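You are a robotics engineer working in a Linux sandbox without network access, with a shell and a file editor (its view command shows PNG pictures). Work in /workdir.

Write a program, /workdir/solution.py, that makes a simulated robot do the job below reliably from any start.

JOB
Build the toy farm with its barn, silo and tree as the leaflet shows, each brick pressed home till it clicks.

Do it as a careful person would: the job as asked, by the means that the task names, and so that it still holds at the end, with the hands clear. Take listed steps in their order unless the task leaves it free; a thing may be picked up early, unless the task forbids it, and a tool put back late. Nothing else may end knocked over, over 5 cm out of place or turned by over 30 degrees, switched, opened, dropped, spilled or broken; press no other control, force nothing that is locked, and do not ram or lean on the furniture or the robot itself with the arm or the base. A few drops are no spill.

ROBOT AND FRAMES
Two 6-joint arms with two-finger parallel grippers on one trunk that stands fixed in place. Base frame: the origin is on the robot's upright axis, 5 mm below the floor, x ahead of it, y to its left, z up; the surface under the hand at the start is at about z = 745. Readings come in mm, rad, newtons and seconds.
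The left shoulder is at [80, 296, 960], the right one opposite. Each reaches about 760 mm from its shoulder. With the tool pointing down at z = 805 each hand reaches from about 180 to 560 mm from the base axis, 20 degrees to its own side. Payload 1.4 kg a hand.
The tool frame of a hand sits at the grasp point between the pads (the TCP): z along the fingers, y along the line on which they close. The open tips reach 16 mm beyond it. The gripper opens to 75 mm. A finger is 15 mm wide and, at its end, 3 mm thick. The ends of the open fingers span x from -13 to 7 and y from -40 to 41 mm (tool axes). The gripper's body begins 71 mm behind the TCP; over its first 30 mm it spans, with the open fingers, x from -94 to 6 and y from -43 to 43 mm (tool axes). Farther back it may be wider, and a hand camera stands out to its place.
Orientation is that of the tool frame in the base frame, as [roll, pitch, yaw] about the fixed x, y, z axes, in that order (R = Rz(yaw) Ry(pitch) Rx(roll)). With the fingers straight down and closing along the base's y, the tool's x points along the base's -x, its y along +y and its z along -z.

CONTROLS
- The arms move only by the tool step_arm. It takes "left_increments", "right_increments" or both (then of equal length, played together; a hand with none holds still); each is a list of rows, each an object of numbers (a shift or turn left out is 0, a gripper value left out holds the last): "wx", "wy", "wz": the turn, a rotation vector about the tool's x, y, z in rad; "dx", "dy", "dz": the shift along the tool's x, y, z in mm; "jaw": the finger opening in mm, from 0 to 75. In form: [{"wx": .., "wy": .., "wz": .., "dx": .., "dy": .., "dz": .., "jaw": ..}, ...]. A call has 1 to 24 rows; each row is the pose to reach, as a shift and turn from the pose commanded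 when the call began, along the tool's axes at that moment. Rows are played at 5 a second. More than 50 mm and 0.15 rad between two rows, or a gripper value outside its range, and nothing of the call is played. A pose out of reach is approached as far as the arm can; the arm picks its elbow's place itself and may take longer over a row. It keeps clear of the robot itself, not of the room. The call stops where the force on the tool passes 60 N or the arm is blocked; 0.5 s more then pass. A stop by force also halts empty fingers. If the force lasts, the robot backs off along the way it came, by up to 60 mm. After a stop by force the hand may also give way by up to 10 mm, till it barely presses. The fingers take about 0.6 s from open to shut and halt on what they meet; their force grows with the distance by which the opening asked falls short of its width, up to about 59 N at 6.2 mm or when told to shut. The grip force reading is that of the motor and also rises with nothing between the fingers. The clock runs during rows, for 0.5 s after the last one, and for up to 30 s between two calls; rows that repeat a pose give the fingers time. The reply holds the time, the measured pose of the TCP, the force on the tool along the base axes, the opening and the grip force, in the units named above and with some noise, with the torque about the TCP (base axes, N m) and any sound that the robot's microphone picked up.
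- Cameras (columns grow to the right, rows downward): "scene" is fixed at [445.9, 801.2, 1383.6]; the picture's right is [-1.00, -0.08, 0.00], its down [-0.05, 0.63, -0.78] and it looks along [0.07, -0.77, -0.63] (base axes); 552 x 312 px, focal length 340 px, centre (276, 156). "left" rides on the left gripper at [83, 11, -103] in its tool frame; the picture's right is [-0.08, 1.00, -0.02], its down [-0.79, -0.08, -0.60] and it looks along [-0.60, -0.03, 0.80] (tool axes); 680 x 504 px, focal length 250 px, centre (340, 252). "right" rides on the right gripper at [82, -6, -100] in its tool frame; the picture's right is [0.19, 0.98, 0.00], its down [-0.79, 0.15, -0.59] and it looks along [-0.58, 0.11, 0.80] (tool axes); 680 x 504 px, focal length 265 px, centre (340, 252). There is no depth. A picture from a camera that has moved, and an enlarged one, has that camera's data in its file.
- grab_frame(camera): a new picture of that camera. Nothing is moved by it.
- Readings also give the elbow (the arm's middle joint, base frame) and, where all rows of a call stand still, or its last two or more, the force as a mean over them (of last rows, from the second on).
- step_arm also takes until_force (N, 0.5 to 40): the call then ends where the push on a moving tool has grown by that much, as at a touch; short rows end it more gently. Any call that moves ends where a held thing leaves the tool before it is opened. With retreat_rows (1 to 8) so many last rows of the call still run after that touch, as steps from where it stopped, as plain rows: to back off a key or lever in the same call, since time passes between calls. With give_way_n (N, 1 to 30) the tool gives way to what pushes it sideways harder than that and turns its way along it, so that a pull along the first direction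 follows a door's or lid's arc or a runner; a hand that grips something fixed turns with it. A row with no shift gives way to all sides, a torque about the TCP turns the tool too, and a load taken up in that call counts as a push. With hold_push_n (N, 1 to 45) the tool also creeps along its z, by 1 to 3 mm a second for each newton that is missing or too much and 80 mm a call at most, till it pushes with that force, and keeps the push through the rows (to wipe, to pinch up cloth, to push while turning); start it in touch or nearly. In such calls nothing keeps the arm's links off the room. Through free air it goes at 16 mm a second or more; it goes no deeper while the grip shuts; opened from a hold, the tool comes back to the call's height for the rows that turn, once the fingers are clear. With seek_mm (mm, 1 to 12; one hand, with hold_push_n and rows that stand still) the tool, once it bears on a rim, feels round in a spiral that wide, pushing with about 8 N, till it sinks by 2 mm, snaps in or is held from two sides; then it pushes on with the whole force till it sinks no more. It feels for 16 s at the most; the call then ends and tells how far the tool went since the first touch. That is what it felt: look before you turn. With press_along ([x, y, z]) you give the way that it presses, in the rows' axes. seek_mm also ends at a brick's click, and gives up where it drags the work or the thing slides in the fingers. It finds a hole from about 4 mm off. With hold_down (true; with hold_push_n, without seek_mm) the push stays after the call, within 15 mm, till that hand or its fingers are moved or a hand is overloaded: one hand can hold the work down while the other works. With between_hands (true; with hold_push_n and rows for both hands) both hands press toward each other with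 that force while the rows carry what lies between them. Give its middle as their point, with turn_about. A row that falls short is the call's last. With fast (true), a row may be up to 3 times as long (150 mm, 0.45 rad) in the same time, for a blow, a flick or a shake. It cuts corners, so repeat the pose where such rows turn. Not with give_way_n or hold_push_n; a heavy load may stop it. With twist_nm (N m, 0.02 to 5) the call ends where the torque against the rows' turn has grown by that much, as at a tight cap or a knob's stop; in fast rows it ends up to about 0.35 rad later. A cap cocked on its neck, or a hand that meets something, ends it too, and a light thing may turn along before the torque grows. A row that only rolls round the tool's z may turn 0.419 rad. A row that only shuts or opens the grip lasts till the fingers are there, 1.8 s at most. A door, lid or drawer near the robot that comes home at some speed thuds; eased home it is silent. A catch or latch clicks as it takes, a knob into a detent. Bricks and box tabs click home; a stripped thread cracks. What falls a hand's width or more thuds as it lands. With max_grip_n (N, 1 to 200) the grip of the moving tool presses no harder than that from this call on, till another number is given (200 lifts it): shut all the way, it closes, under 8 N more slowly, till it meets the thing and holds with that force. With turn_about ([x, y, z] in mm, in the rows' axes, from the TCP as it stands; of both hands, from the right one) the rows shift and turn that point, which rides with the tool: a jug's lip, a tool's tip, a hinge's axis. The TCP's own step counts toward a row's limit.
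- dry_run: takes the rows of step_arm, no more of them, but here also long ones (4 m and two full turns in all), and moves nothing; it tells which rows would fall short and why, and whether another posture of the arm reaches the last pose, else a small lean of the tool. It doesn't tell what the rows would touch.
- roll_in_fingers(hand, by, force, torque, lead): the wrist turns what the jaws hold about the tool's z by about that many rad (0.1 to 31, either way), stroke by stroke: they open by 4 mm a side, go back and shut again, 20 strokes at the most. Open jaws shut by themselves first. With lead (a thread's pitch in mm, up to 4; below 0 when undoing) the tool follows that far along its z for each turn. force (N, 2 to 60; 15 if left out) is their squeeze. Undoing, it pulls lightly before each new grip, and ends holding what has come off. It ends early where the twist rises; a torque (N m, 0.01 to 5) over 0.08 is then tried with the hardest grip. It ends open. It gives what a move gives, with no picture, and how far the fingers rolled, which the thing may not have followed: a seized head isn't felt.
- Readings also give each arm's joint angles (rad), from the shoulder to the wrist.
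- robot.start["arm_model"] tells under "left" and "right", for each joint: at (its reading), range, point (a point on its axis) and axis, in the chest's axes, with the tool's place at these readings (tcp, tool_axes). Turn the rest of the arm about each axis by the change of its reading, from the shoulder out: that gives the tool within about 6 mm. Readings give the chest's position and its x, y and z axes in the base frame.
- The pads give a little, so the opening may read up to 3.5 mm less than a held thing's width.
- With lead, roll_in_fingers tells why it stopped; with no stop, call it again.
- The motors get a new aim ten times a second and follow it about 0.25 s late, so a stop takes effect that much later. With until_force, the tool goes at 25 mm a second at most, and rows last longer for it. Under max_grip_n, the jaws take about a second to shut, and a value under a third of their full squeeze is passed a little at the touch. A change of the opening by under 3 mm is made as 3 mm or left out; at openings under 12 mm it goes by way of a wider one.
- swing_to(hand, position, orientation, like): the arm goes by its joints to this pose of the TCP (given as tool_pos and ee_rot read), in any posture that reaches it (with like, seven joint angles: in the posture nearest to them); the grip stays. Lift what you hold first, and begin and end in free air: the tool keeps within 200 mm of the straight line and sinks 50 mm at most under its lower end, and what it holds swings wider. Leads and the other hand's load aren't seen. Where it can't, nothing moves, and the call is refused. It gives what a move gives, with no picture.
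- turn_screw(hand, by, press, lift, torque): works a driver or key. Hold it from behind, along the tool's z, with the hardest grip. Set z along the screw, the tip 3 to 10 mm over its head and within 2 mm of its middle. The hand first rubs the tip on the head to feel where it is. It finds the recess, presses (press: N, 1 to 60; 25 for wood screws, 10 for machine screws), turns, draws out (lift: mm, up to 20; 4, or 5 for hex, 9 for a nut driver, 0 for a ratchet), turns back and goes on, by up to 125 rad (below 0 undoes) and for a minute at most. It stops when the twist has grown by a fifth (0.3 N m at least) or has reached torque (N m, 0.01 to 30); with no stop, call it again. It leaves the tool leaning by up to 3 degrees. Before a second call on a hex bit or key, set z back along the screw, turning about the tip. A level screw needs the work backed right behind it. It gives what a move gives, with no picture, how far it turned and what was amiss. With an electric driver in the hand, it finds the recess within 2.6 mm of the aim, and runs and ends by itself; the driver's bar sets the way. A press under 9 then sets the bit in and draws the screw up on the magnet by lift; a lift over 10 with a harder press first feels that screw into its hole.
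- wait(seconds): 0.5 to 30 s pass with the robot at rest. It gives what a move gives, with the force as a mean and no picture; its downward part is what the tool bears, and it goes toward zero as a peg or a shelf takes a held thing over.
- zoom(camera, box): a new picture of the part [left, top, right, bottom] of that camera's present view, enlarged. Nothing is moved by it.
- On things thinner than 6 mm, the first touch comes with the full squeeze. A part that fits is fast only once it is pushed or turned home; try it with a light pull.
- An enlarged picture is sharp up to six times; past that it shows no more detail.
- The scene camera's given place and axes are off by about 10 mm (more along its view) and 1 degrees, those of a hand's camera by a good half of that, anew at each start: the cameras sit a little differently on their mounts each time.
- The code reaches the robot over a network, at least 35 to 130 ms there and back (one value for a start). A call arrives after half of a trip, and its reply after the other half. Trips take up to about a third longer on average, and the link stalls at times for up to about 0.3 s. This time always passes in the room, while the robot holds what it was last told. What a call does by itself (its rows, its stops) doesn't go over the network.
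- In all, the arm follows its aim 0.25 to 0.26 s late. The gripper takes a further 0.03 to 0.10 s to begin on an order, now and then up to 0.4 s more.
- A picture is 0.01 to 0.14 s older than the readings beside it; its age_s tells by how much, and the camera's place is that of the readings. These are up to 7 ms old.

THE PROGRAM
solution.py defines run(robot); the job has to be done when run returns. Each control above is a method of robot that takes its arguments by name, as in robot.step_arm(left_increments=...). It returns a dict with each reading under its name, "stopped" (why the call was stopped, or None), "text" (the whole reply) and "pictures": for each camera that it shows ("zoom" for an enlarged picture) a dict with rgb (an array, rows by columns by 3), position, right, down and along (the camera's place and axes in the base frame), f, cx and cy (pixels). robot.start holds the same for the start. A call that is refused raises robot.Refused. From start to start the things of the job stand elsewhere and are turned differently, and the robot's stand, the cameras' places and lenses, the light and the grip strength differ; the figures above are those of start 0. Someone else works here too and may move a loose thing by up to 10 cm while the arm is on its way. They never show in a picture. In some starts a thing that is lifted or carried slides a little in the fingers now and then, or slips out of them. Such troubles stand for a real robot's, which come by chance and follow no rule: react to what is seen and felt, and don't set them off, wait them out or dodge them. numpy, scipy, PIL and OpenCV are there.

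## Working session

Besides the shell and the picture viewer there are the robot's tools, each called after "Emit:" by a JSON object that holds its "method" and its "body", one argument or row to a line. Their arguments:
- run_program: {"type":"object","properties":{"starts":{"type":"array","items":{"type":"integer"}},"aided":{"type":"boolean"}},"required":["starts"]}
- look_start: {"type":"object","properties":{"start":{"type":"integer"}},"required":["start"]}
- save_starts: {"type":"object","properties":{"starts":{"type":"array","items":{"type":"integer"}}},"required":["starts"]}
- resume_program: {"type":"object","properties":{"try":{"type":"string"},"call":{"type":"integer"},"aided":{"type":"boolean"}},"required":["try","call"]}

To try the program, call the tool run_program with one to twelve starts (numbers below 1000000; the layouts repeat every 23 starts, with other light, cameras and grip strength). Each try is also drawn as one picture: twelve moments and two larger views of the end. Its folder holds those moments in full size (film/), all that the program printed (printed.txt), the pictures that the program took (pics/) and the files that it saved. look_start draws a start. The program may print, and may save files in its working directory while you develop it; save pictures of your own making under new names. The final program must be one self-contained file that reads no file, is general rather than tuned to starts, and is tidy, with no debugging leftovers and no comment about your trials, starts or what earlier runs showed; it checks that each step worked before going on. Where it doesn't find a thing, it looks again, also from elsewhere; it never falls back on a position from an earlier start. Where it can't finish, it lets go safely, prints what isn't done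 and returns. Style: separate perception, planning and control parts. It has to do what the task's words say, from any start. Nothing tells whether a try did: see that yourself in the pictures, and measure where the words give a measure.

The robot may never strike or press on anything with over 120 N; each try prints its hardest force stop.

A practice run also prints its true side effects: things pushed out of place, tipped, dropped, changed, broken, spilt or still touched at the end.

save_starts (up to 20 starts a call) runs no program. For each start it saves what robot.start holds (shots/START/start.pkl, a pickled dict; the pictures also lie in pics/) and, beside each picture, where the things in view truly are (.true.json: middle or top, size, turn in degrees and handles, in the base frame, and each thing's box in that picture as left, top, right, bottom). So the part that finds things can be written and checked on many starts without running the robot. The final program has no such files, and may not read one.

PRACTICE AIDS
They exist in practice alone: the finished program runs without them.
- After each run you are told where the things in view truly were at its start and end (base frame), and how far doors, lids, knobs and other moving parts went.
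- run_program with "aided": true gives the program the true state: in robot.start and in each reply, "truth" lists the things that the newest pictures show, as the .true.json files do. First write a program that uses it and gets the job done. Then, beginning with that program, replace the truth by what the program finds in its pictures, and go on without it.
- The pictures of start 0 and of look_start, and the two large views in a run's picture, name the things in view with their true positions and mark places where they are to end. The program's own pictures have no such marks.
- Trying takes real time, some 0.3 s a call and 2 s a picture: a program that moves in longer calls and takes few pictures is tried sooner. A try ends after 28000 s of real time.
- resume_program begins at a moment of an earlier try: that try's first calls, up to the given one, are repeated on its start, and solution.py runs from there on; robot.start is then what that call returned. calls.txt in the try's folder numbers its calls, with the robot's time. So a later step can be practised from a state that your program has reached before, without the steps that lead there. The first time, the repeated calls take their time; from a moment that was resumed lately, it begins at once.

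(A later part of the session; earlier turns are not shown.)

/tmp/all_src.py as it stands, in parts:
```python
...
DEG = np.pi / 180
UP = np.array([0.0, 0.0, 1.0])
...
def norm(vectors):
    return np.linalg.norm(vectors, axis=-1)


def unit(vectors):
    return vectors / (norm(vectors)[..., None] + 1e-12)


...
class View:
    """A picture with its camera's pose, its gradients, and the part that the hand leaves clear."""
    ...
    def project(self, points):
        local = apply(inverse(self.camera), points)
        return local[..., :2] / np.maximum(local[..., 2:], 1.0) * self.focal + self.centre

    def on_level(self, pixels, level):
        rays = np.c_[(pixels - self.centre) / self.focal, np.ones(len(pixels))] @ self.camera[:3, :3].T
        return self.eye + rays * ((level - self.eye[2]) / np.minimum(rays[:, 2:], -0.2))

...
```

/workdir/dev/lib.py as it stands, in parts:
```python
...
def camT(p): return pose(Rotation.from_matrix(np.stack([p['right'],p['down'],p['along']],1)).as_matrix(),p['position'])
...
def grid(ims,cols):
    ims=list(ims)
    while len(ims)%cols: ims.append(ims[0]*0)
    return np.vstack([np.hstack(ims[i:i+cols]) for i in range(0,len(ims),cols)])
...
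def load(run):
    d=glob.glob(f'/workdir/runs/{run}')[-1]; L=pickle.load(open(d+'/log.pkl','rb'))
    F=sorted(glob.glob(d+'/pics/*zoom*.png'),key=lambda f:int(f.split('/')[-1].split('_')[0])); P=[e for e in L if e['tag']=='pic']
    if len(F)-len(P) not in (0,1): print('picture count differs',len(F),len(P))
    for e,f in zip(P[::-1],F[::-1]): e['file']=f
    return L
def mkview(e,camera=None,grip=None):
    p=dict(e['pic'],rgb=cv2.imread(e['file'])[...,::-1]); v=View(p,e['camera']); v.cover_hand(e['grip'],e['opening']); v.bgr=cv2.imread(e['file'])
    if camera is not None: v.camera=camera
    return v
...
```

View /workdir/view/a.png

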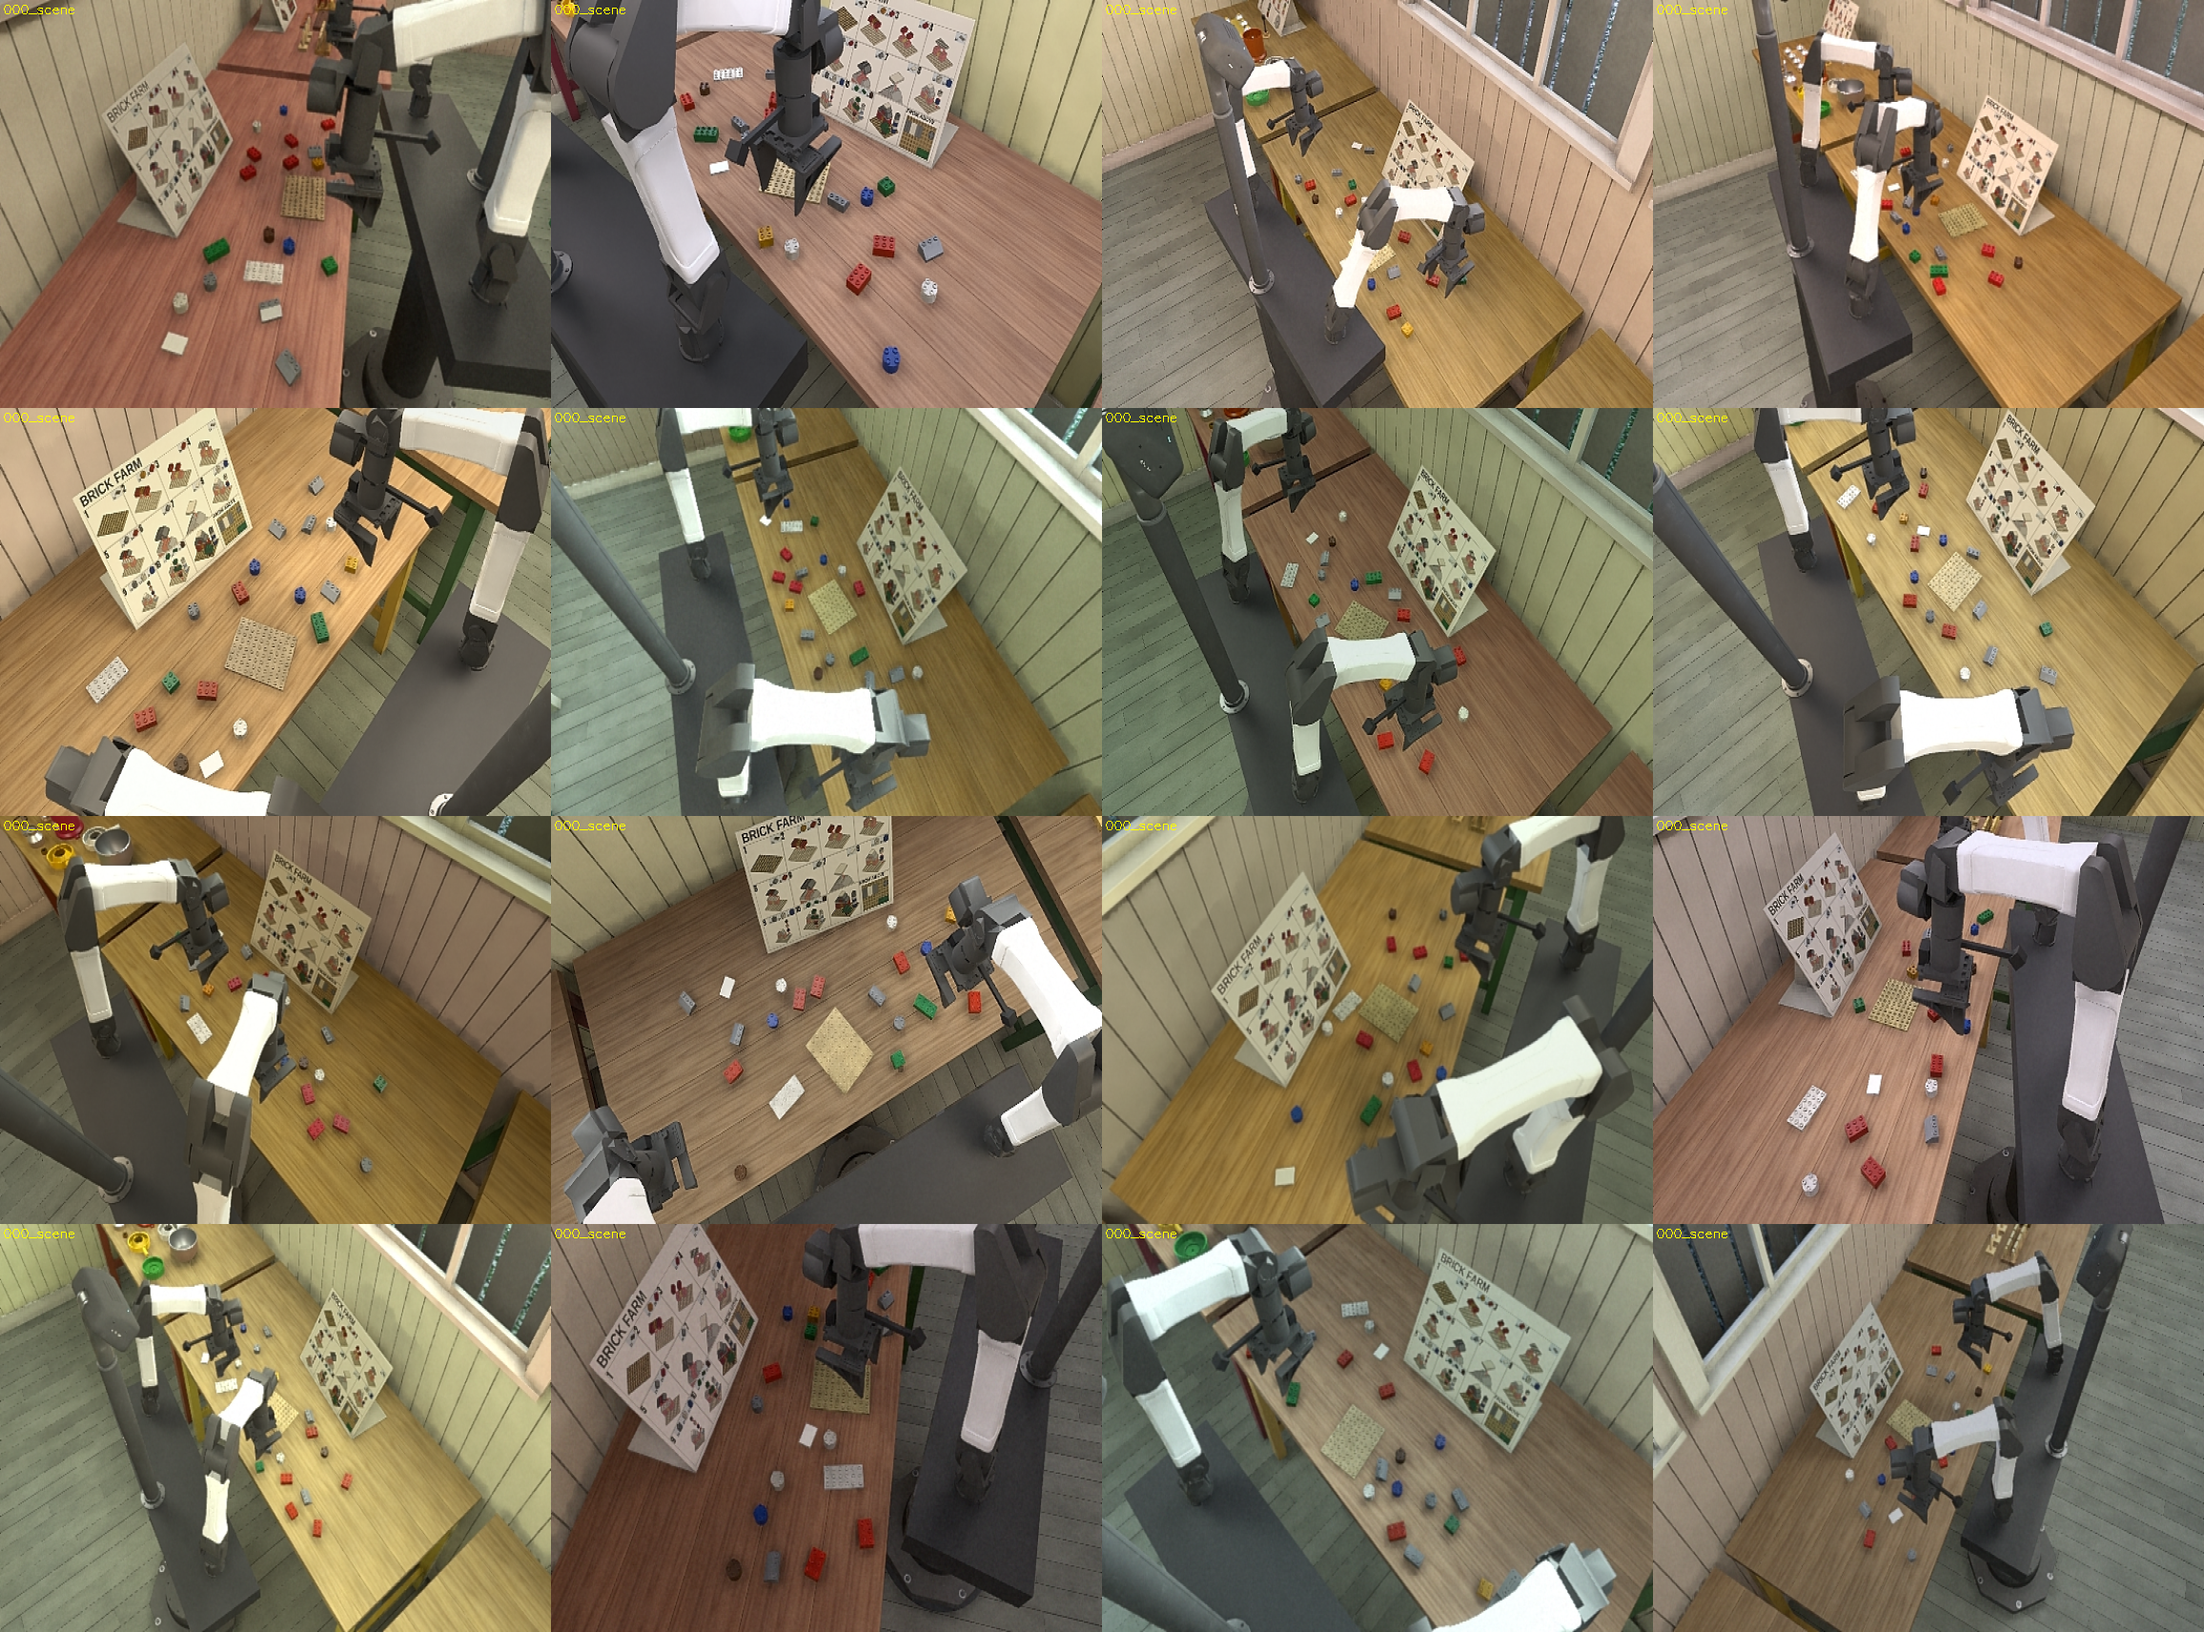

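```bash
cd /workdir/dev && cat > v2.py <<'EOF'
from lib import *
L=load(sys.argv[1]); a,b=int(sys.argv[2]),int(sys.argv[3]); S=float(os.environ.get('S',.4))
ims=[]
for e in L:
    if e['tag']=='pic' and a<=e['call']<=b:
        im=cv2.resize(cv2.imread(e['file']),(int(680*S),int(504*S)),interpolation=cv2.INTER_AREA); cv2.putText(im,str(e['call']),(3,14),0,.5,(0,255,255),1); ims.append(im)
cv2.imwrite('/workdir/view/a.png',grid(ims,min(len(ims),int(2.45/S))))
EOF
python v2.py 015_start4 18 75
```

```text
(no output)
```

View /workdir/view/a.png

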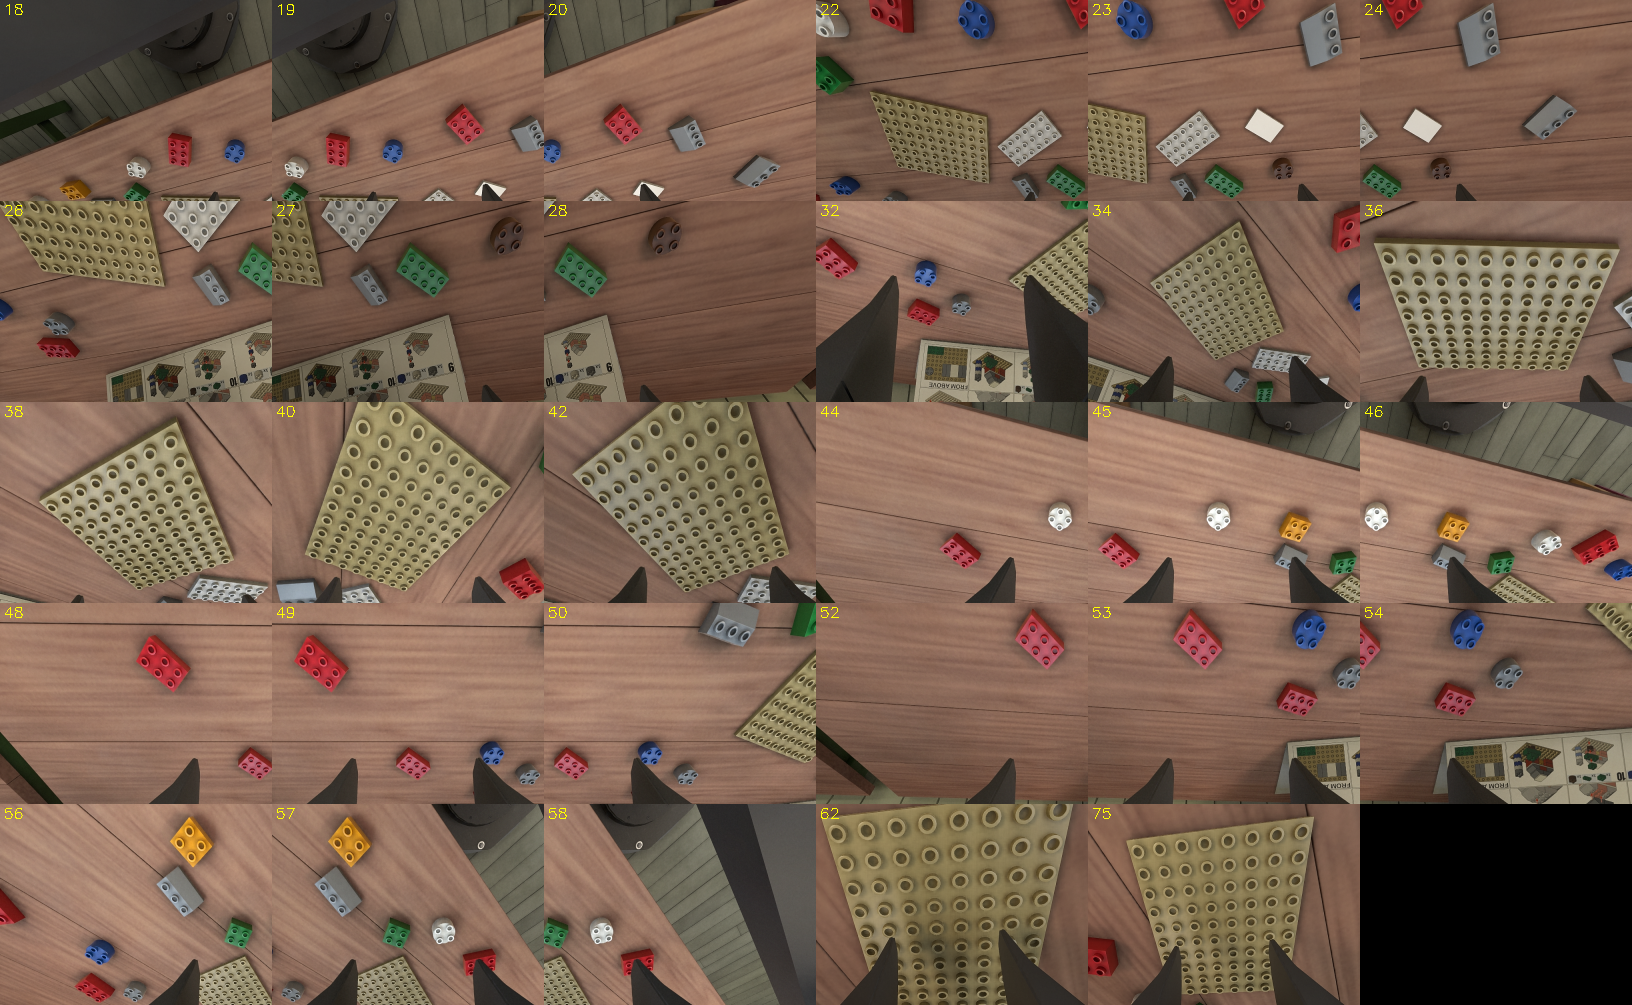

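```bash
cd /workdir/dev && python - <<'EOF'
from lib import *
L=load('015_start4'); V={e['call']:mkview(e) for e in L if e['tag']=='pic' and e['call'] in (26,27,28,54)}
tab=[e for e in L if e['tag']=='base' and e['call']<=16][-1]['place'][2,3]
a=V[27].on_level(np.array([[445.,287]]),tab)[0]; b=V[26].on_level(np.array([[267.,435]]),tab)[0]; print(a,b,norm(a-b),tab)
u=unit(b-a); n=np.cross(UP,u); ims=[]
st=pickle.load(open('/workdir/shots/4/start.pkl','rb'))['pictures']['scene']; sv=View(st,camT(st)); sv.bgr=st['rgb'][...,::-1].copy()
for lean in (16,24):
    w=UP*np.cos(lean*DEG)+n*np.sin(lean*DEG)
    t,s=np.mgrid[340:-20:-1,-30:380]; P=a+s[...,None]*u+t[...,None]*w
    for v in (V[26],V[27],V[54],sv):
        im=cv2.remap(v.bgr,v.project(P).astype(np.float32),None,cv2.INTER_LINEAR)
        for k in range(0,351,50): cv2.line(im,(k+30,350),(k+30,359),(0,255,0)); cv2.line(im,(0,340-k),(9,340-k),(0,255,0))
        ims.append(im)
cv2.imwrite('/workdir/view/a.png',grid(ims,4))
EOF
```

```text
[633.96 300.54 739.32] [ 702.76 -114.76  739.32] 420.95998213044066 739.3165625296024
```

View /workdir/view/a.png

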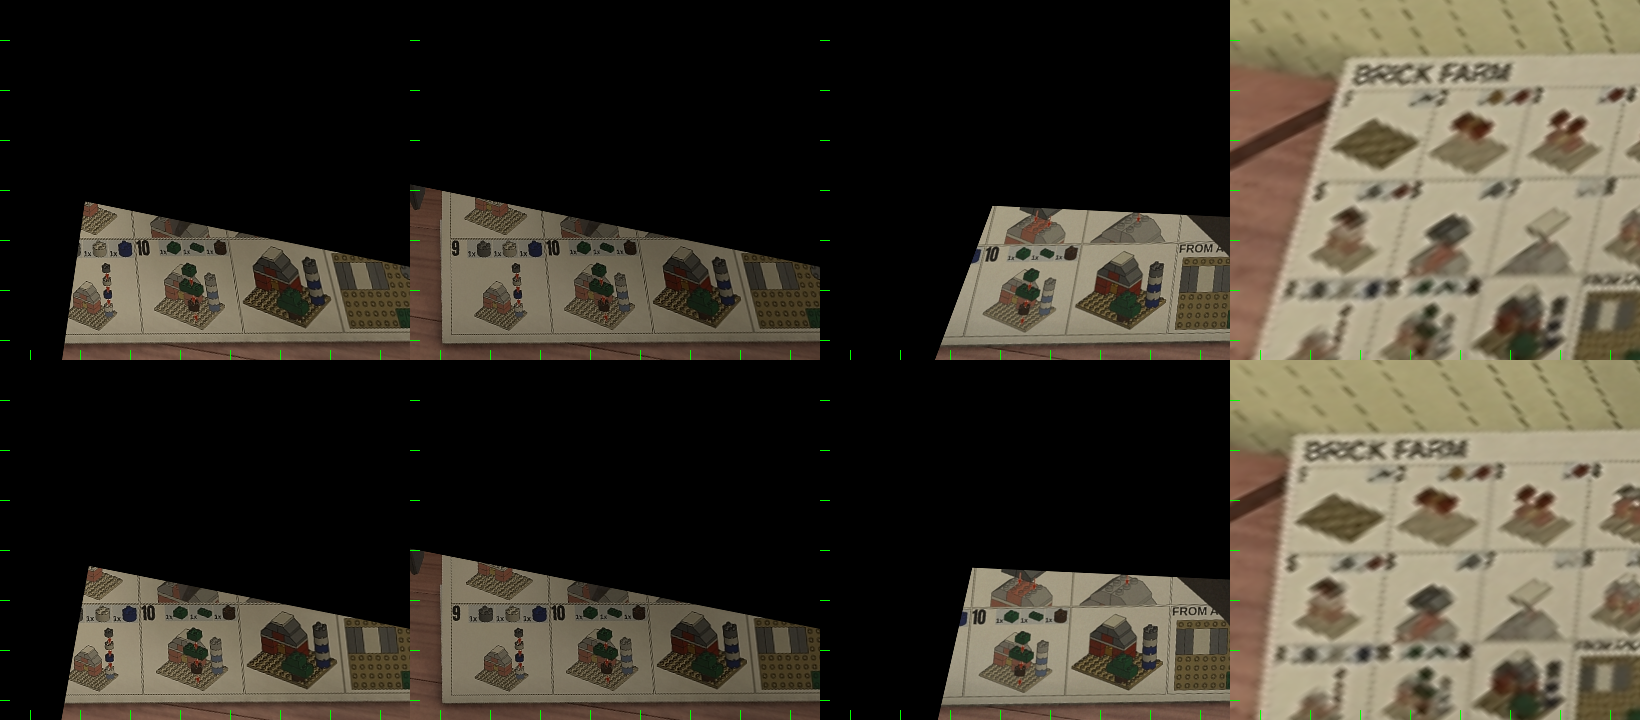

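```bash
cd /workdir
cd dev && cat > c1.py <<'EOF'
from lib import *
for run in sys.argv[1:]:
  for d in sorted(glob.glob('/workdir/runs/'+run)):
    L=load(d.split('/')[-1]); G=[]
    for e in L:
        if e['tag']=='colour' and e['kind']=='white round':
            t,s,b=(np.log((e[k]+5).sum()) for k in('top','sides','table'))
            g=[g for g in G if norm(g[0]-e['place'][:2,3])<28]
            if not g: G.append((e['place'][:2,3],[])); g=G[-1:]
            g[0][1].append([t-b,s-b,np.log((e['top'][0]+5)/(e['top'][2]+5)*(e['sides'][0]+5)/(e['sides'][2]+5))/2])
    print(d.split('/')[-1])
    for p,v in G: v=np.array(v); print('  ',p.round(),len(v),'light',((v[:,0]+2*v[:,1])/3)[:7],'mean t/s/warm',v.mean(0))
EOF
python c1.py '015_*' 012_start22
```

```text
015_start11
   [312. 105.] 9 light [ 0.1   0.11  0.11  0.12  0.11 -0.01  0.09] mean t/s/warm [ 0.43 -0.05  0.17]
   [339. -16.] 8 light [0.1  0.09 0.1  0.12 0.14 0.14 0.13] mean t/s/warm [ 0.51 -0.08  0.15]
   [554. 294.] 9 light [-0.27 -0.26 -0.21 -0.21 -0.2  -0.24 -0.24] mean t/s/warm [ 0.12 -0.4   0.1 ]
015_start19
   [272. 332.] 2 light [0.24 0.2 ] mean t/s/warm [0.6  0.03 0.19]
   [502. 570.] 3 light [-0.11 -0.1  -0.07] mean t/s/warm [ 0.27 -0.27  0.14]
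   [ 431. -300.] 8 light [0.2  0.19 0.29 0.3  0.3  0.27 0.24] mean t/s/warm [0.6  0.11 0.23]
015_start4
   [302.  19.] 6 light [0.22 0.21 0.24 0.28 0.27 0.17] mean t/s/warm [0.65 0.03 0.13]
   [440. 240.] 1 light [-0.11] mean t/s/warm [ 0.35 -0.33  0.25]
   [567. -80.] 7 light [-0.17 -0.19 -0.18 -0.17 -0.16 -0.16 -0.16] mean t/s/warm [ 0.23 -0.37  0.05]
   [ 313. -251.] 3 light [0.21 0.18 0.2 ] mean t/s/warm [0.56 0.01 0.15]
015_start6
   [503. 384.] 8 light [0.25 0.26 0.26 0.23 0.3  0.29 0.2 ] mean t/s/warm [0.5  0.13 0.06]
   [423. -43.] 10 light [0.11 0.09 0.12 0.19 0.19 0.12 0.09] mean t/s/warm [ 0.46 -0.06  0.11]
012_start22
   [402. -30.] 13 light [0.25 0.19 0.26 0.39 0.4  0.38 0.4 ] mean t/s/warm [0.6  0.17 0.09]
   [670. 412.] 7 light [0.45 0.45 0.46 0.45 0.42 0.43 0.41] mean t/s/warm [0.63 0.34 0.08]
   [316. 530.] 2 light [0.   0.01] mean t/s/warm [ 0.31 -0.15  0.05]
```

```bash
cd /workdir && wc -l src/* && cat src/10_geometry.py src/20_pieces.py src/25_robot.py
```

```text
   97 src/10_geometry.py
  178 src/20_pieces.py
  108 src/25_robot.py
  188 src/30_vision.py
  199 src/35_find.py
  101 src/40_calibration.py
  142 src/45_scene.py
  207 src/50_control.py
  294 src/60_planning.py
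  277 src/70_job.py
 1791 total
"""Builds the brick farm (barn, silo and tree) on its base plate.

Parts of this file: geometry, the pieces and the leaflet's design, perception, control,
planning, and the job that ties them together. Lengths are in mm and angles in rad.
"""
import itertools
from dataclasses import dataclass

import cv2
import numpy as np
from scipy.optimize import least_squares
from scipy.spatial import ConvexHull
from scipy.spatial.transform import Rotation

# ======================================================================================
# Geometry
# ======================================================================================

DEG = np.pi / 180
UP = np.array([0.0, 0.0, 1.0])


def rotation(vector):
    return cv2.Rodrigues(np.asarray(vector, float))[0]


def rotation_vector(matrix):
    return Rotation.from_matrix(matrix[:3, :3]).as_rotvec()


def pose(turn=None, shift=(0, 0, 0)):
    frame = np.tile(np.eye(4), np.shape(shift)[:-1] + (1, 1))
    if turn is not None:
        frame[..., :3, :3] = turn[..., :3, :3]
    frame[..., :3, 3] = shift
    return frame


def flat_pose(x, y, z, yaw=0.0):
    return pose(rotation(UP * yaw), (x, y, z))


def twist_pose(twist):
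    """The pose for six numbers: a shift, then a rotation vector."""
    return pose(rotation(twist[3:]), twist[:3])


def pose_twist(frame):
    return np.r_[frame[:3, 3], rotation_vector(frame)]


def pose_gap(frame, goal):
    """The shift and the rotation vector, in base axes, that take a frame to a goal."""
    return np.r_[goal[:3, 3] - frame[:3, 3], rotation_vector(goal[:3, :3] @ frame[:3, :3].T)]


def inverse(frame):
    return pose(frame[:3, :3].T, -frame[:3, :3].T @ frame[:3, 3])


def apply(frame, points):
    return np.asarray(points) @ frame[:3, :3].T + frame[:3, 3]


def shifted(frame, shift):
    return pose(frame, frame[..., :3, 3] + shift)


def raised(frame, height):
    return shifted(frame, UP * height)


def yaw_of(frame):
    return np.arctan2(frame[1, 0] - frame[0, 1], frame[0, 0] + frame[1, 1])


def lean_of(frame):
    return np.arccos(np.clip(frame[2, 2], -1, 1))


def wrap(angle, period=2 * np.pi):
    return (angle + period / 2) % period - period / 2


def norm(vectors):
    return np.linalg.norm(vectors, axis=-1)


def unit(vectors):
    return vectors / (norm(vectors)[..., None] + 1e-12)


def direction(angle):
    """Level unit vectors at the given angles from the x axis."""
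    return np.stack([np.cos(angle), np.sin(angle), np.zeros_like(angle)], -1)


# ======================================================================================
# The pieces and the leaflet's design
# ======================================================================================

PITCH = 16.0
BRICK_HEIGHT = 19.2
PLATE_HEIGHT = 6.4
SIDE_PLAY = 0.25
UNDER_PLAY = 0.25
SLOPE_LIP = 3.4
STUD_HEIGHT = 4.2
STUD_RADIUS = 4.6
STUD_BORE = 2.9


class Shape:
    """A piece's form. Its frame lies in the middle of the underside, with z up."""

    def __init__(self, columns, rows, height, form="box"):
        self.columns, self.rows, self.height, self.form = columns, rows, height, form
        self.half = np.array([columns, rows]) * PITCH / 2 - SIDE_PLAY
        self.radius = self.half[0] if form == "round" else norm(self.half)
        self.period = 2 * np.pi if form == "slope" else np.pi / 2 if columns == rows else np.pi
        studded = {"tile": 0, "slope": 1}.get(form, columns)
        self.top = height + STUD_HEIGHT * bool(studded)
        self.studs = np.array([[(i - (columns - 1) / 2) * PITCH, (j - (rows - 1) / 2) * PITCH, self.top]
                               for i in range(studded) for j in range(rows)]).reshape(-1, 3)
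        x, y = self.half
        if form == "round":
            rim = direction(np.arange(16) * np.pi / 8) * x
            self.corners, self.lines = np.vstack([rim + UP * UNDER_PLAY, rim + UP * height]), []
            return
        profile = [(-x, UNDER_PLAY), (x, UNDER_PLAY), (x, height), (-x, height)]
        if form == "slope":
            profile[2:3] = [(x, SLOPE_LIP), (0, height)]
        ends = [np.array([[a, side, b] for a, b in profile]) for side in (-y, y)]
        self.corners = np.vstack(ends)
        self.lines = list(zip(*ends)) + [line for end in ends for line in zip(end, np.roll(end, 1, 0))]

    @property
    def outline(self):
        """Points whose hull holds the piece with its studs."""
        rims = self.studs[:, None] + STUD_RADIUS * direction(np.arange(8) * np.pi / 4)
        return np.vstack([self.corners, rims.reshape(-1, 3)])

    @property
    def skin(self):
        """Points spread over the piece's body."""
        corners = self.corners[::len(self.corners) // 32 + 1]
        return np.unique((corners[:, None] * 2 + corners).reshape(-1, 3) / 3, axis=0)


BASE = Shape(10, 8, PLATE_HEIGHT)
WALL = Shape(2, 3, BRICK_HEIGHT)
SQUARE = Shape(2, 2, BRICK_HEIGHT)
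BEAM = Shape(4, 2, BRICK_HEIGHT)
LOFT = Shape(6, 3, PLATE_HEIGHT)
SLOPE = Shape(2, 3, BRICK_HEIGHT, "slope")
TILE = Shape(2, 3, PLATE_HEIGHT, "tile")
ROUND = Shape(2, 2, BRICK_HEIGHT, "round")

SHAPES = {
    "red brick": WALL, "yellow brick": SQUARE, "white plate": LOFT, "grey slope": SLOPE,
    "white tile": TILE, "blue round": ROUND, "white round": ROUND, "grey round": ROUND,
    "brown round": ROUND, "green beam": BEAM, "green brick": SQUARE,
}


class Step:
    """One piece of the leaflet: its first column and row of studs, and its level in plate heights."""

    def __init__(self, number, kind, column, row, level, yaw=0.0):
        self.number, self.kind, self.shape = number, kind, SHAPES[kind]
        self.seat = flat_pose((column + (self.shape.columns - BASE.columns) / 2) * PITCH,
                              (row + (self.shape.rows - BASE.rows) / 2) * PITCH,
                              level * PLATE_HEIGHT, yaw)

    def __str__(self):
        return f"{self.kind} of step {self.number}"


# Columns run to the right and rows upward in the leaflet's view from above.
DESIGN = [
    Step(2, "red brick", 0, 4, 1), Step(2, "yellow brick", 2, 5, 1), Step(2, "red brick", 4, 4, 1),
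    Step(3, "red brick", 0, 4, 4), Step(3, "red brick", 4, 4, 4),
    Step(4, "white plate", 0, 4, 7),
    Step(5, "grey slope", 0, 4, 8, np.pi), Step(5, "red brick", 2, 4, 8), Step(5, "grey slope", 4, 4, 8),
    Step(6, "grey slope", 1, 4, 11, np.pi), Step(6, "grey slope", 3, 4, 11),
    Step(7, "white tile", 2, 4, 14),
    Step(8, "blue round", 8, 5, 1), Step(8, "white round", 8, 5, 4),
    Step(9, "blue round", 8, 5, 7), Step(9, "white round", 8, 5, 10), Step(9, "grey round", 8, 5, 13),
    Step(10, "brown round", 7, 0, 1), Step(10, "green beam", 6, 0, 4), Step(10, "green brick", 7, 0, 7),
]


class Model:
    """Upright pieces that are joined: the solids they fill and the edges they show."""

    def __init__(self, parts):
        self.parts = parts
        self.prisms, self.drums, edges = [], [], []
        for shape, seat in parts:
            if shape.form == "round":
                self.drums.append([*seat[:3, 3], shape.radius, shape.height])
                edges += [self._circle(seat[:3, 3] + UP * z, shape.radius, 48, 0) for z in (UNDER_PLAY, shape.height)]
            else:
                planes = ConvexHull(apply(seat, shape.corners)).equations
                self.prisms.append(np.unique(planes.round(5), axis=0))
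                edges += [self._line(*apply(seat, line)) for line in shape.lines]
        self.cylinders = np.reshape(self.drums, (-1, 5))
        self.studs = np.vstack([apply(seat, shape.studs) for shape, seat in parts])
        self.studs = self.studs[self.distance(self.studs) > 0]
        for stud in self.studs:
            edges += [self._circle(stud, STUD_RADIUS, 16, -1), self._circle(stud, STUD_BORE, 12, 1)]
        self.edges = np.vstack(edges)
        pegs = [[x, y, z - STUD_HEIGHT, STUD_RADIUS, STUD_HEIGHT] for x, y, z in self.studs]
        self.cylinders = np.reshape(self.drums + pegs, (-1, 5))
        corners = np.vstack([apply(seat, shape.outline) for shape, seat in parts])
        self.low, self.high = corners.min(0), corners.max(0)

    # An edge sample is a point, a tangent and a sign: +1 where a stud's top gets brighter
    # outward, -1 where it gets darker, and 0 on the edges of a body.
    @staticmethod
    def _circle(centre, radius, count, sign):
        angles = (np.arange(count) + 0.5) * 2 * np.pi / count
        return np.c_[centre + radius * direction(angles), direction(angles + np.pi / 2), np.full(count, sign)]

    @staticmethod
    def _line(start, end):
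        count = int(np.clip(norm(end - start) / 2, 2, 30))
        points = start + np.outer((np.arange(count) + 0.5) / count, end - start)
        return np.c_[points, np.tile(unit(end - start), (count, 1)), np.zeros(count)]

    def distance(self, points):
        """Roughly how far points are from the solids; below 0 inside."""
        x, y, z, radius, height = self.cylinders.T
        beside = np.hypot(points[:, :1] - x, points[:, 1:2] - y) - radius
        nearest = np.maximum(beside, np.abs(points[:, 2:] - z - height / 2) - height / 2).min(1, initial=np.inf)
        for planes in self.prisms:
            nearest = np.minimum(nearest, (points @ planes[:, :3].T + planes[:, 3]).max(1))
        return nearest

    def hides(self, points, eye, studs=True, slack=0.12):
        """Which points cannot be seen from the eye."""
        rays = eye - points
        hidden = np.zeros(len(points), bool)
        for planes in self.prisms:
            rate = rays @ planes[:, :3].T + 1e-9
            cross = -(points @ planes[:, :3].T + planes[:, 3] + slack) / rate
            hidden |= np.where(rate < 0, cross, 0).max(1).clip(0) < np.where(rate > 0, cross, 1).min(1)
        flat = (rays[:, :2] ** 2).sum(1) + 1e-9
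        for x, y, z, radius, height in self.cylinders if studs else self.drums:
            near = np.flatnonzero(~hidden & (points[:, 2] < z + height - slack))
            away, ray = points[near] - [x, y, z], rays[near]
            middle = -(away[:, :2] * ray[:, :2]).sum(1) / flat[near]
            span = middle ** 2 - ((away[:, :2] ** 2).sum(1) - (radius - slack) ** 2) / flat[near]
            half = np.sqrt(span.clip(0))
            low, high = (slack - away[:, 2]) / ray[:, 2], (height - slack - away[:, 2]) / ray[:, 2]
            enter = np.maximum(middle - half, np.minimum(low, high)).clip(0)
            hidden[near] = enter < np.minimum(middle + half, np.maximum(low, high))
        return hidden

    def edges_seen(self, eye):
        edges = [self.edges]
        for x, y, z, radius, height in self.drums:
            away = eye[:2] - [x, y]
            if norm(away) > radius:
                for side in (-1, 1):
                    angle = np.arctan2(away[1], away[0]) + side * np.arccos(radius / norm(away))
                    foot = np.array([x, y, z]) + radius * direction(angle)
                    edges.append(self._line(foot, foot + UP * height))
        edges = np.vstack(edges)
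        return edges[~self.hides(edges[:, :3], eye)]


MODELS = {shape: Model([(shape, pose())]) for shape in {BASE, *SHAPES.values()}}


# ======================================================================================
# The robot's hands and arms
# ======================================================================================

# The grip frame has the tool's axes and lies midway between the ends of the fingers.
TIP_REACH = 16.0
FINGER_FRONT = 5.5
FINGER_SPLAY = 0.024
# Along a finger: the distance from its end, its width along -x, and its thickness.
FINGER_PROFILE = np.array([[0, 11.1, 2.8], [15, 26.1, 5.2], [25, 33.1, 6.6], [35, 43, 13], [50, 58, 23], [65, 95, 36]])


def finger_sections(opening, side):
    """The four corners of each cross-section of one finger, in the grip frame."""
    return np.array([[[FINGER_FRONT - a * width, side * (opening / 2 + FINGER_SPLAY * back + b * thickness), -back]
                      for a, b in ((0, 0), (0, 1), (1, 1), (1, 0))]
                     for back, width, thickness in FINGER_PROFILE])


def hand_points(opening, mount):
    """Points all over the fingers, the gripper's body and the camera, in the grip frame."""
    shares = np.linspace(0, 1, 4, endpoint=False)[:, None, None, None]
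    points = [list(itertools.product(np.linspace(-94, 8, 6), np.linspace(-45, 45, 5), (-85, -130, -190)))]
    for side in (-1, 1):
        sections = finger_sections(opening, side)
        sections = np.hstack([sections] + [a * sections[:, :2] + (1 - a) * sections[:, :1:-1] for a in (1 / 3, 2 / 3)])
        points.append((sections[:-1] + shares * np.diff(sections, axis=0)).reshape(-1, 3))
    points.append(apply(mount, list(itertools.product((-18, 0, 18), (-18, 0, 18), (0, -16, -32)))))
    return np.vstack(points)


def hand_pose(point, heading, tilt=0.0):
    """The grip frame at a point, its camera looking along the heading and its fingers tilted that way."""
    return pose(rotation(UP * heading) @ rotation([0, -tilt, 0]) @ np.diag([-1, 1, -1]), point)


JOINTS = [0, 1, 3, 4, 5, 6]
UPRIGHT = np.array([0, 0, 1, 1, 1, 0]) * np.pi / 2


class Linkage:
    """An arm's geometry: a turning foot, three links in one plane, and a wrist that leans and rolls."""

    def __init__(self, start, side):
        model = start["arm_model"][side]
        angles, self.limits, points, axes = (np.array(model[key])[JOINTS] for key in ("at", "range", "point", "axis"))
        frame = pose(np.array(start["chest axes"]).T, start["chest position"])
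        for joint, change in enumerate(UPRIGHT - angles):
            turn = rotation(unit(axes[joint]) * change)
            frame = frame @ pose(turn, points[joint] - turn @ points[joint])
            points[joint], axes[joint] = apply(frame, points[joint]), frame[:3, :3] @ axes[joint]
        self.senses = np.sign(axes.sum(1))
        self.foot = points[0]
        wrist = points[4] = [points[5, 0], self.foot[1], points[4, 2]]
        # Within the arm's plane a place is a complex number: outward, and upward.
        in_plane = (points[1:5] - self.foot) @ [1, 0, 1j]
        self.shoulder, self.links = in_plane[0], np.diff(in_plane)
        grip = frame @ pose(np.array(model["tool_axes"]).T, model["tcp"]) @ pose(None, UP * TIP_REACH)
        self.hand = twist_pose(pose_twist(shifted(grip, -np.array(wrist))))

    def forward(self, angles):
        """The grip frame for joint angles, or for each row of them."""
        change = np.reshape(angles - UPRIGHT, (-1, 6)) * self.senses
        pitch = np.cumsum(change[:, 1:4], 1)
        wrist = (self.shoulder + np.exp(-1j * pitch) @ self.links)[:, None]
        turn = Rotation.from_rotvec(UP * change[:, :1]) * Rotation.from_euler("YXZ", np.c_[pitch[:, 2], change[:, 4:]])
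        frames = pose(turn.as_matrix(), self.foot + direction(change[:, 0]) * wrist.real + UP * wrist.imag)
        return (frames @ self.hand).reshape(np.shape(angles)[:-1] + (4, 4))

    def backward(self, grips):
        """Joint angles for grip frames, and about how many mm each has to spare; below 0 it is out of reach."""
        frames = np.reshape(grips, (-1, 4, 4)) @ inverse(self.hand)
        away = frames[:, :3, 3] - self.foot
        bearing = np.arctan2(away[:, 1], away[:, 0])
        turn = Rotation.from_rotvec(-UP * bearing[:, None]).as_matrix() @ frames[:, :3, :3]
        pitch = np.arctan2(turn[:, 0, 2], turn[:, 2, 2])
        lean, roll = -np.arcsin(turn[:, 1, 2].clip(-1, 1)), np.arctan2(turn[:, 1, 0], turn[:, 1, 1])
        span = norm(away[:, :2]) + 1j * away[:, 2] - self.shoulder - self.links[2] * np.exp(-1j * pitch)
        upper, fore = np.abs(self.links[:2])
        stretch = upper + fore - abs(span)
        span *= np.minimum(1, (upper + fore - 3) / abs(span))
        rise = np.arccos(((upper ** 2 + abs(span) ** 2 - fore ** 2) / (2 * upper * abs(span))).clip(-1, 1))
        elbow = upper * np.exp(1j * (np.angle(span) + rise))
        first, second = np.angle(self.links[0] / elbow), np.angle(self.links[1] / (span - elbow))
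        angles = UPRIGHT + self.senses * np.c_[bearing, first, second - first, pitch - second, lean, roll]
        free = np.minimum(angles - self.limits[:, 0], self.limits[:, 1] - angles).min(1)
        angles, spare = self.within_limits(angles), np.minimum(stretch, 120 * free)
        return angles.reshape(np.shape(grips)[:-2] + (6,)), spare.reshape(np.shape(grips)[:-2])

    def within_limits(self, angles):
        return np.clip(angles, self.limits[:, 0] + 0.01, self.limits[:, 1] - 0.01)

    def loads(self, angles):
        """How hard the arm's own weight turns each joint, about 1 at full stretch."""
        change = (angles - UPRIGHT) * self.senses
        moments = (np.exp(-1j * np.cumsum(change[..., 1:4], -1)) * self.links).real * [2.2, 1.5, 1.8]
        loads = np.zeros(np.shape(angles))
        loads[..., 1:4] = moments @ np.tril(np.ones((3, 3))) / [500, 400, 100]
        loads[..., 4] = -np.sin(change[..., 4])
        return loads * self.senses

    def levers(self, angles):
        """How the grip frame moves for each joint: one column of shift and turn per rad, in base axes."""
        here, moved = self.forward(angles), self.forward(angles + 1e-5 * np.eye(6))
        turns = Rotation.from_matrix(moved[:, :3, :3] @ here[:3, :3].T).as_rotvec()
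        return np.c_[moved[:, :3, 3] - here[:3, 3], turns].T / 1e-5
```

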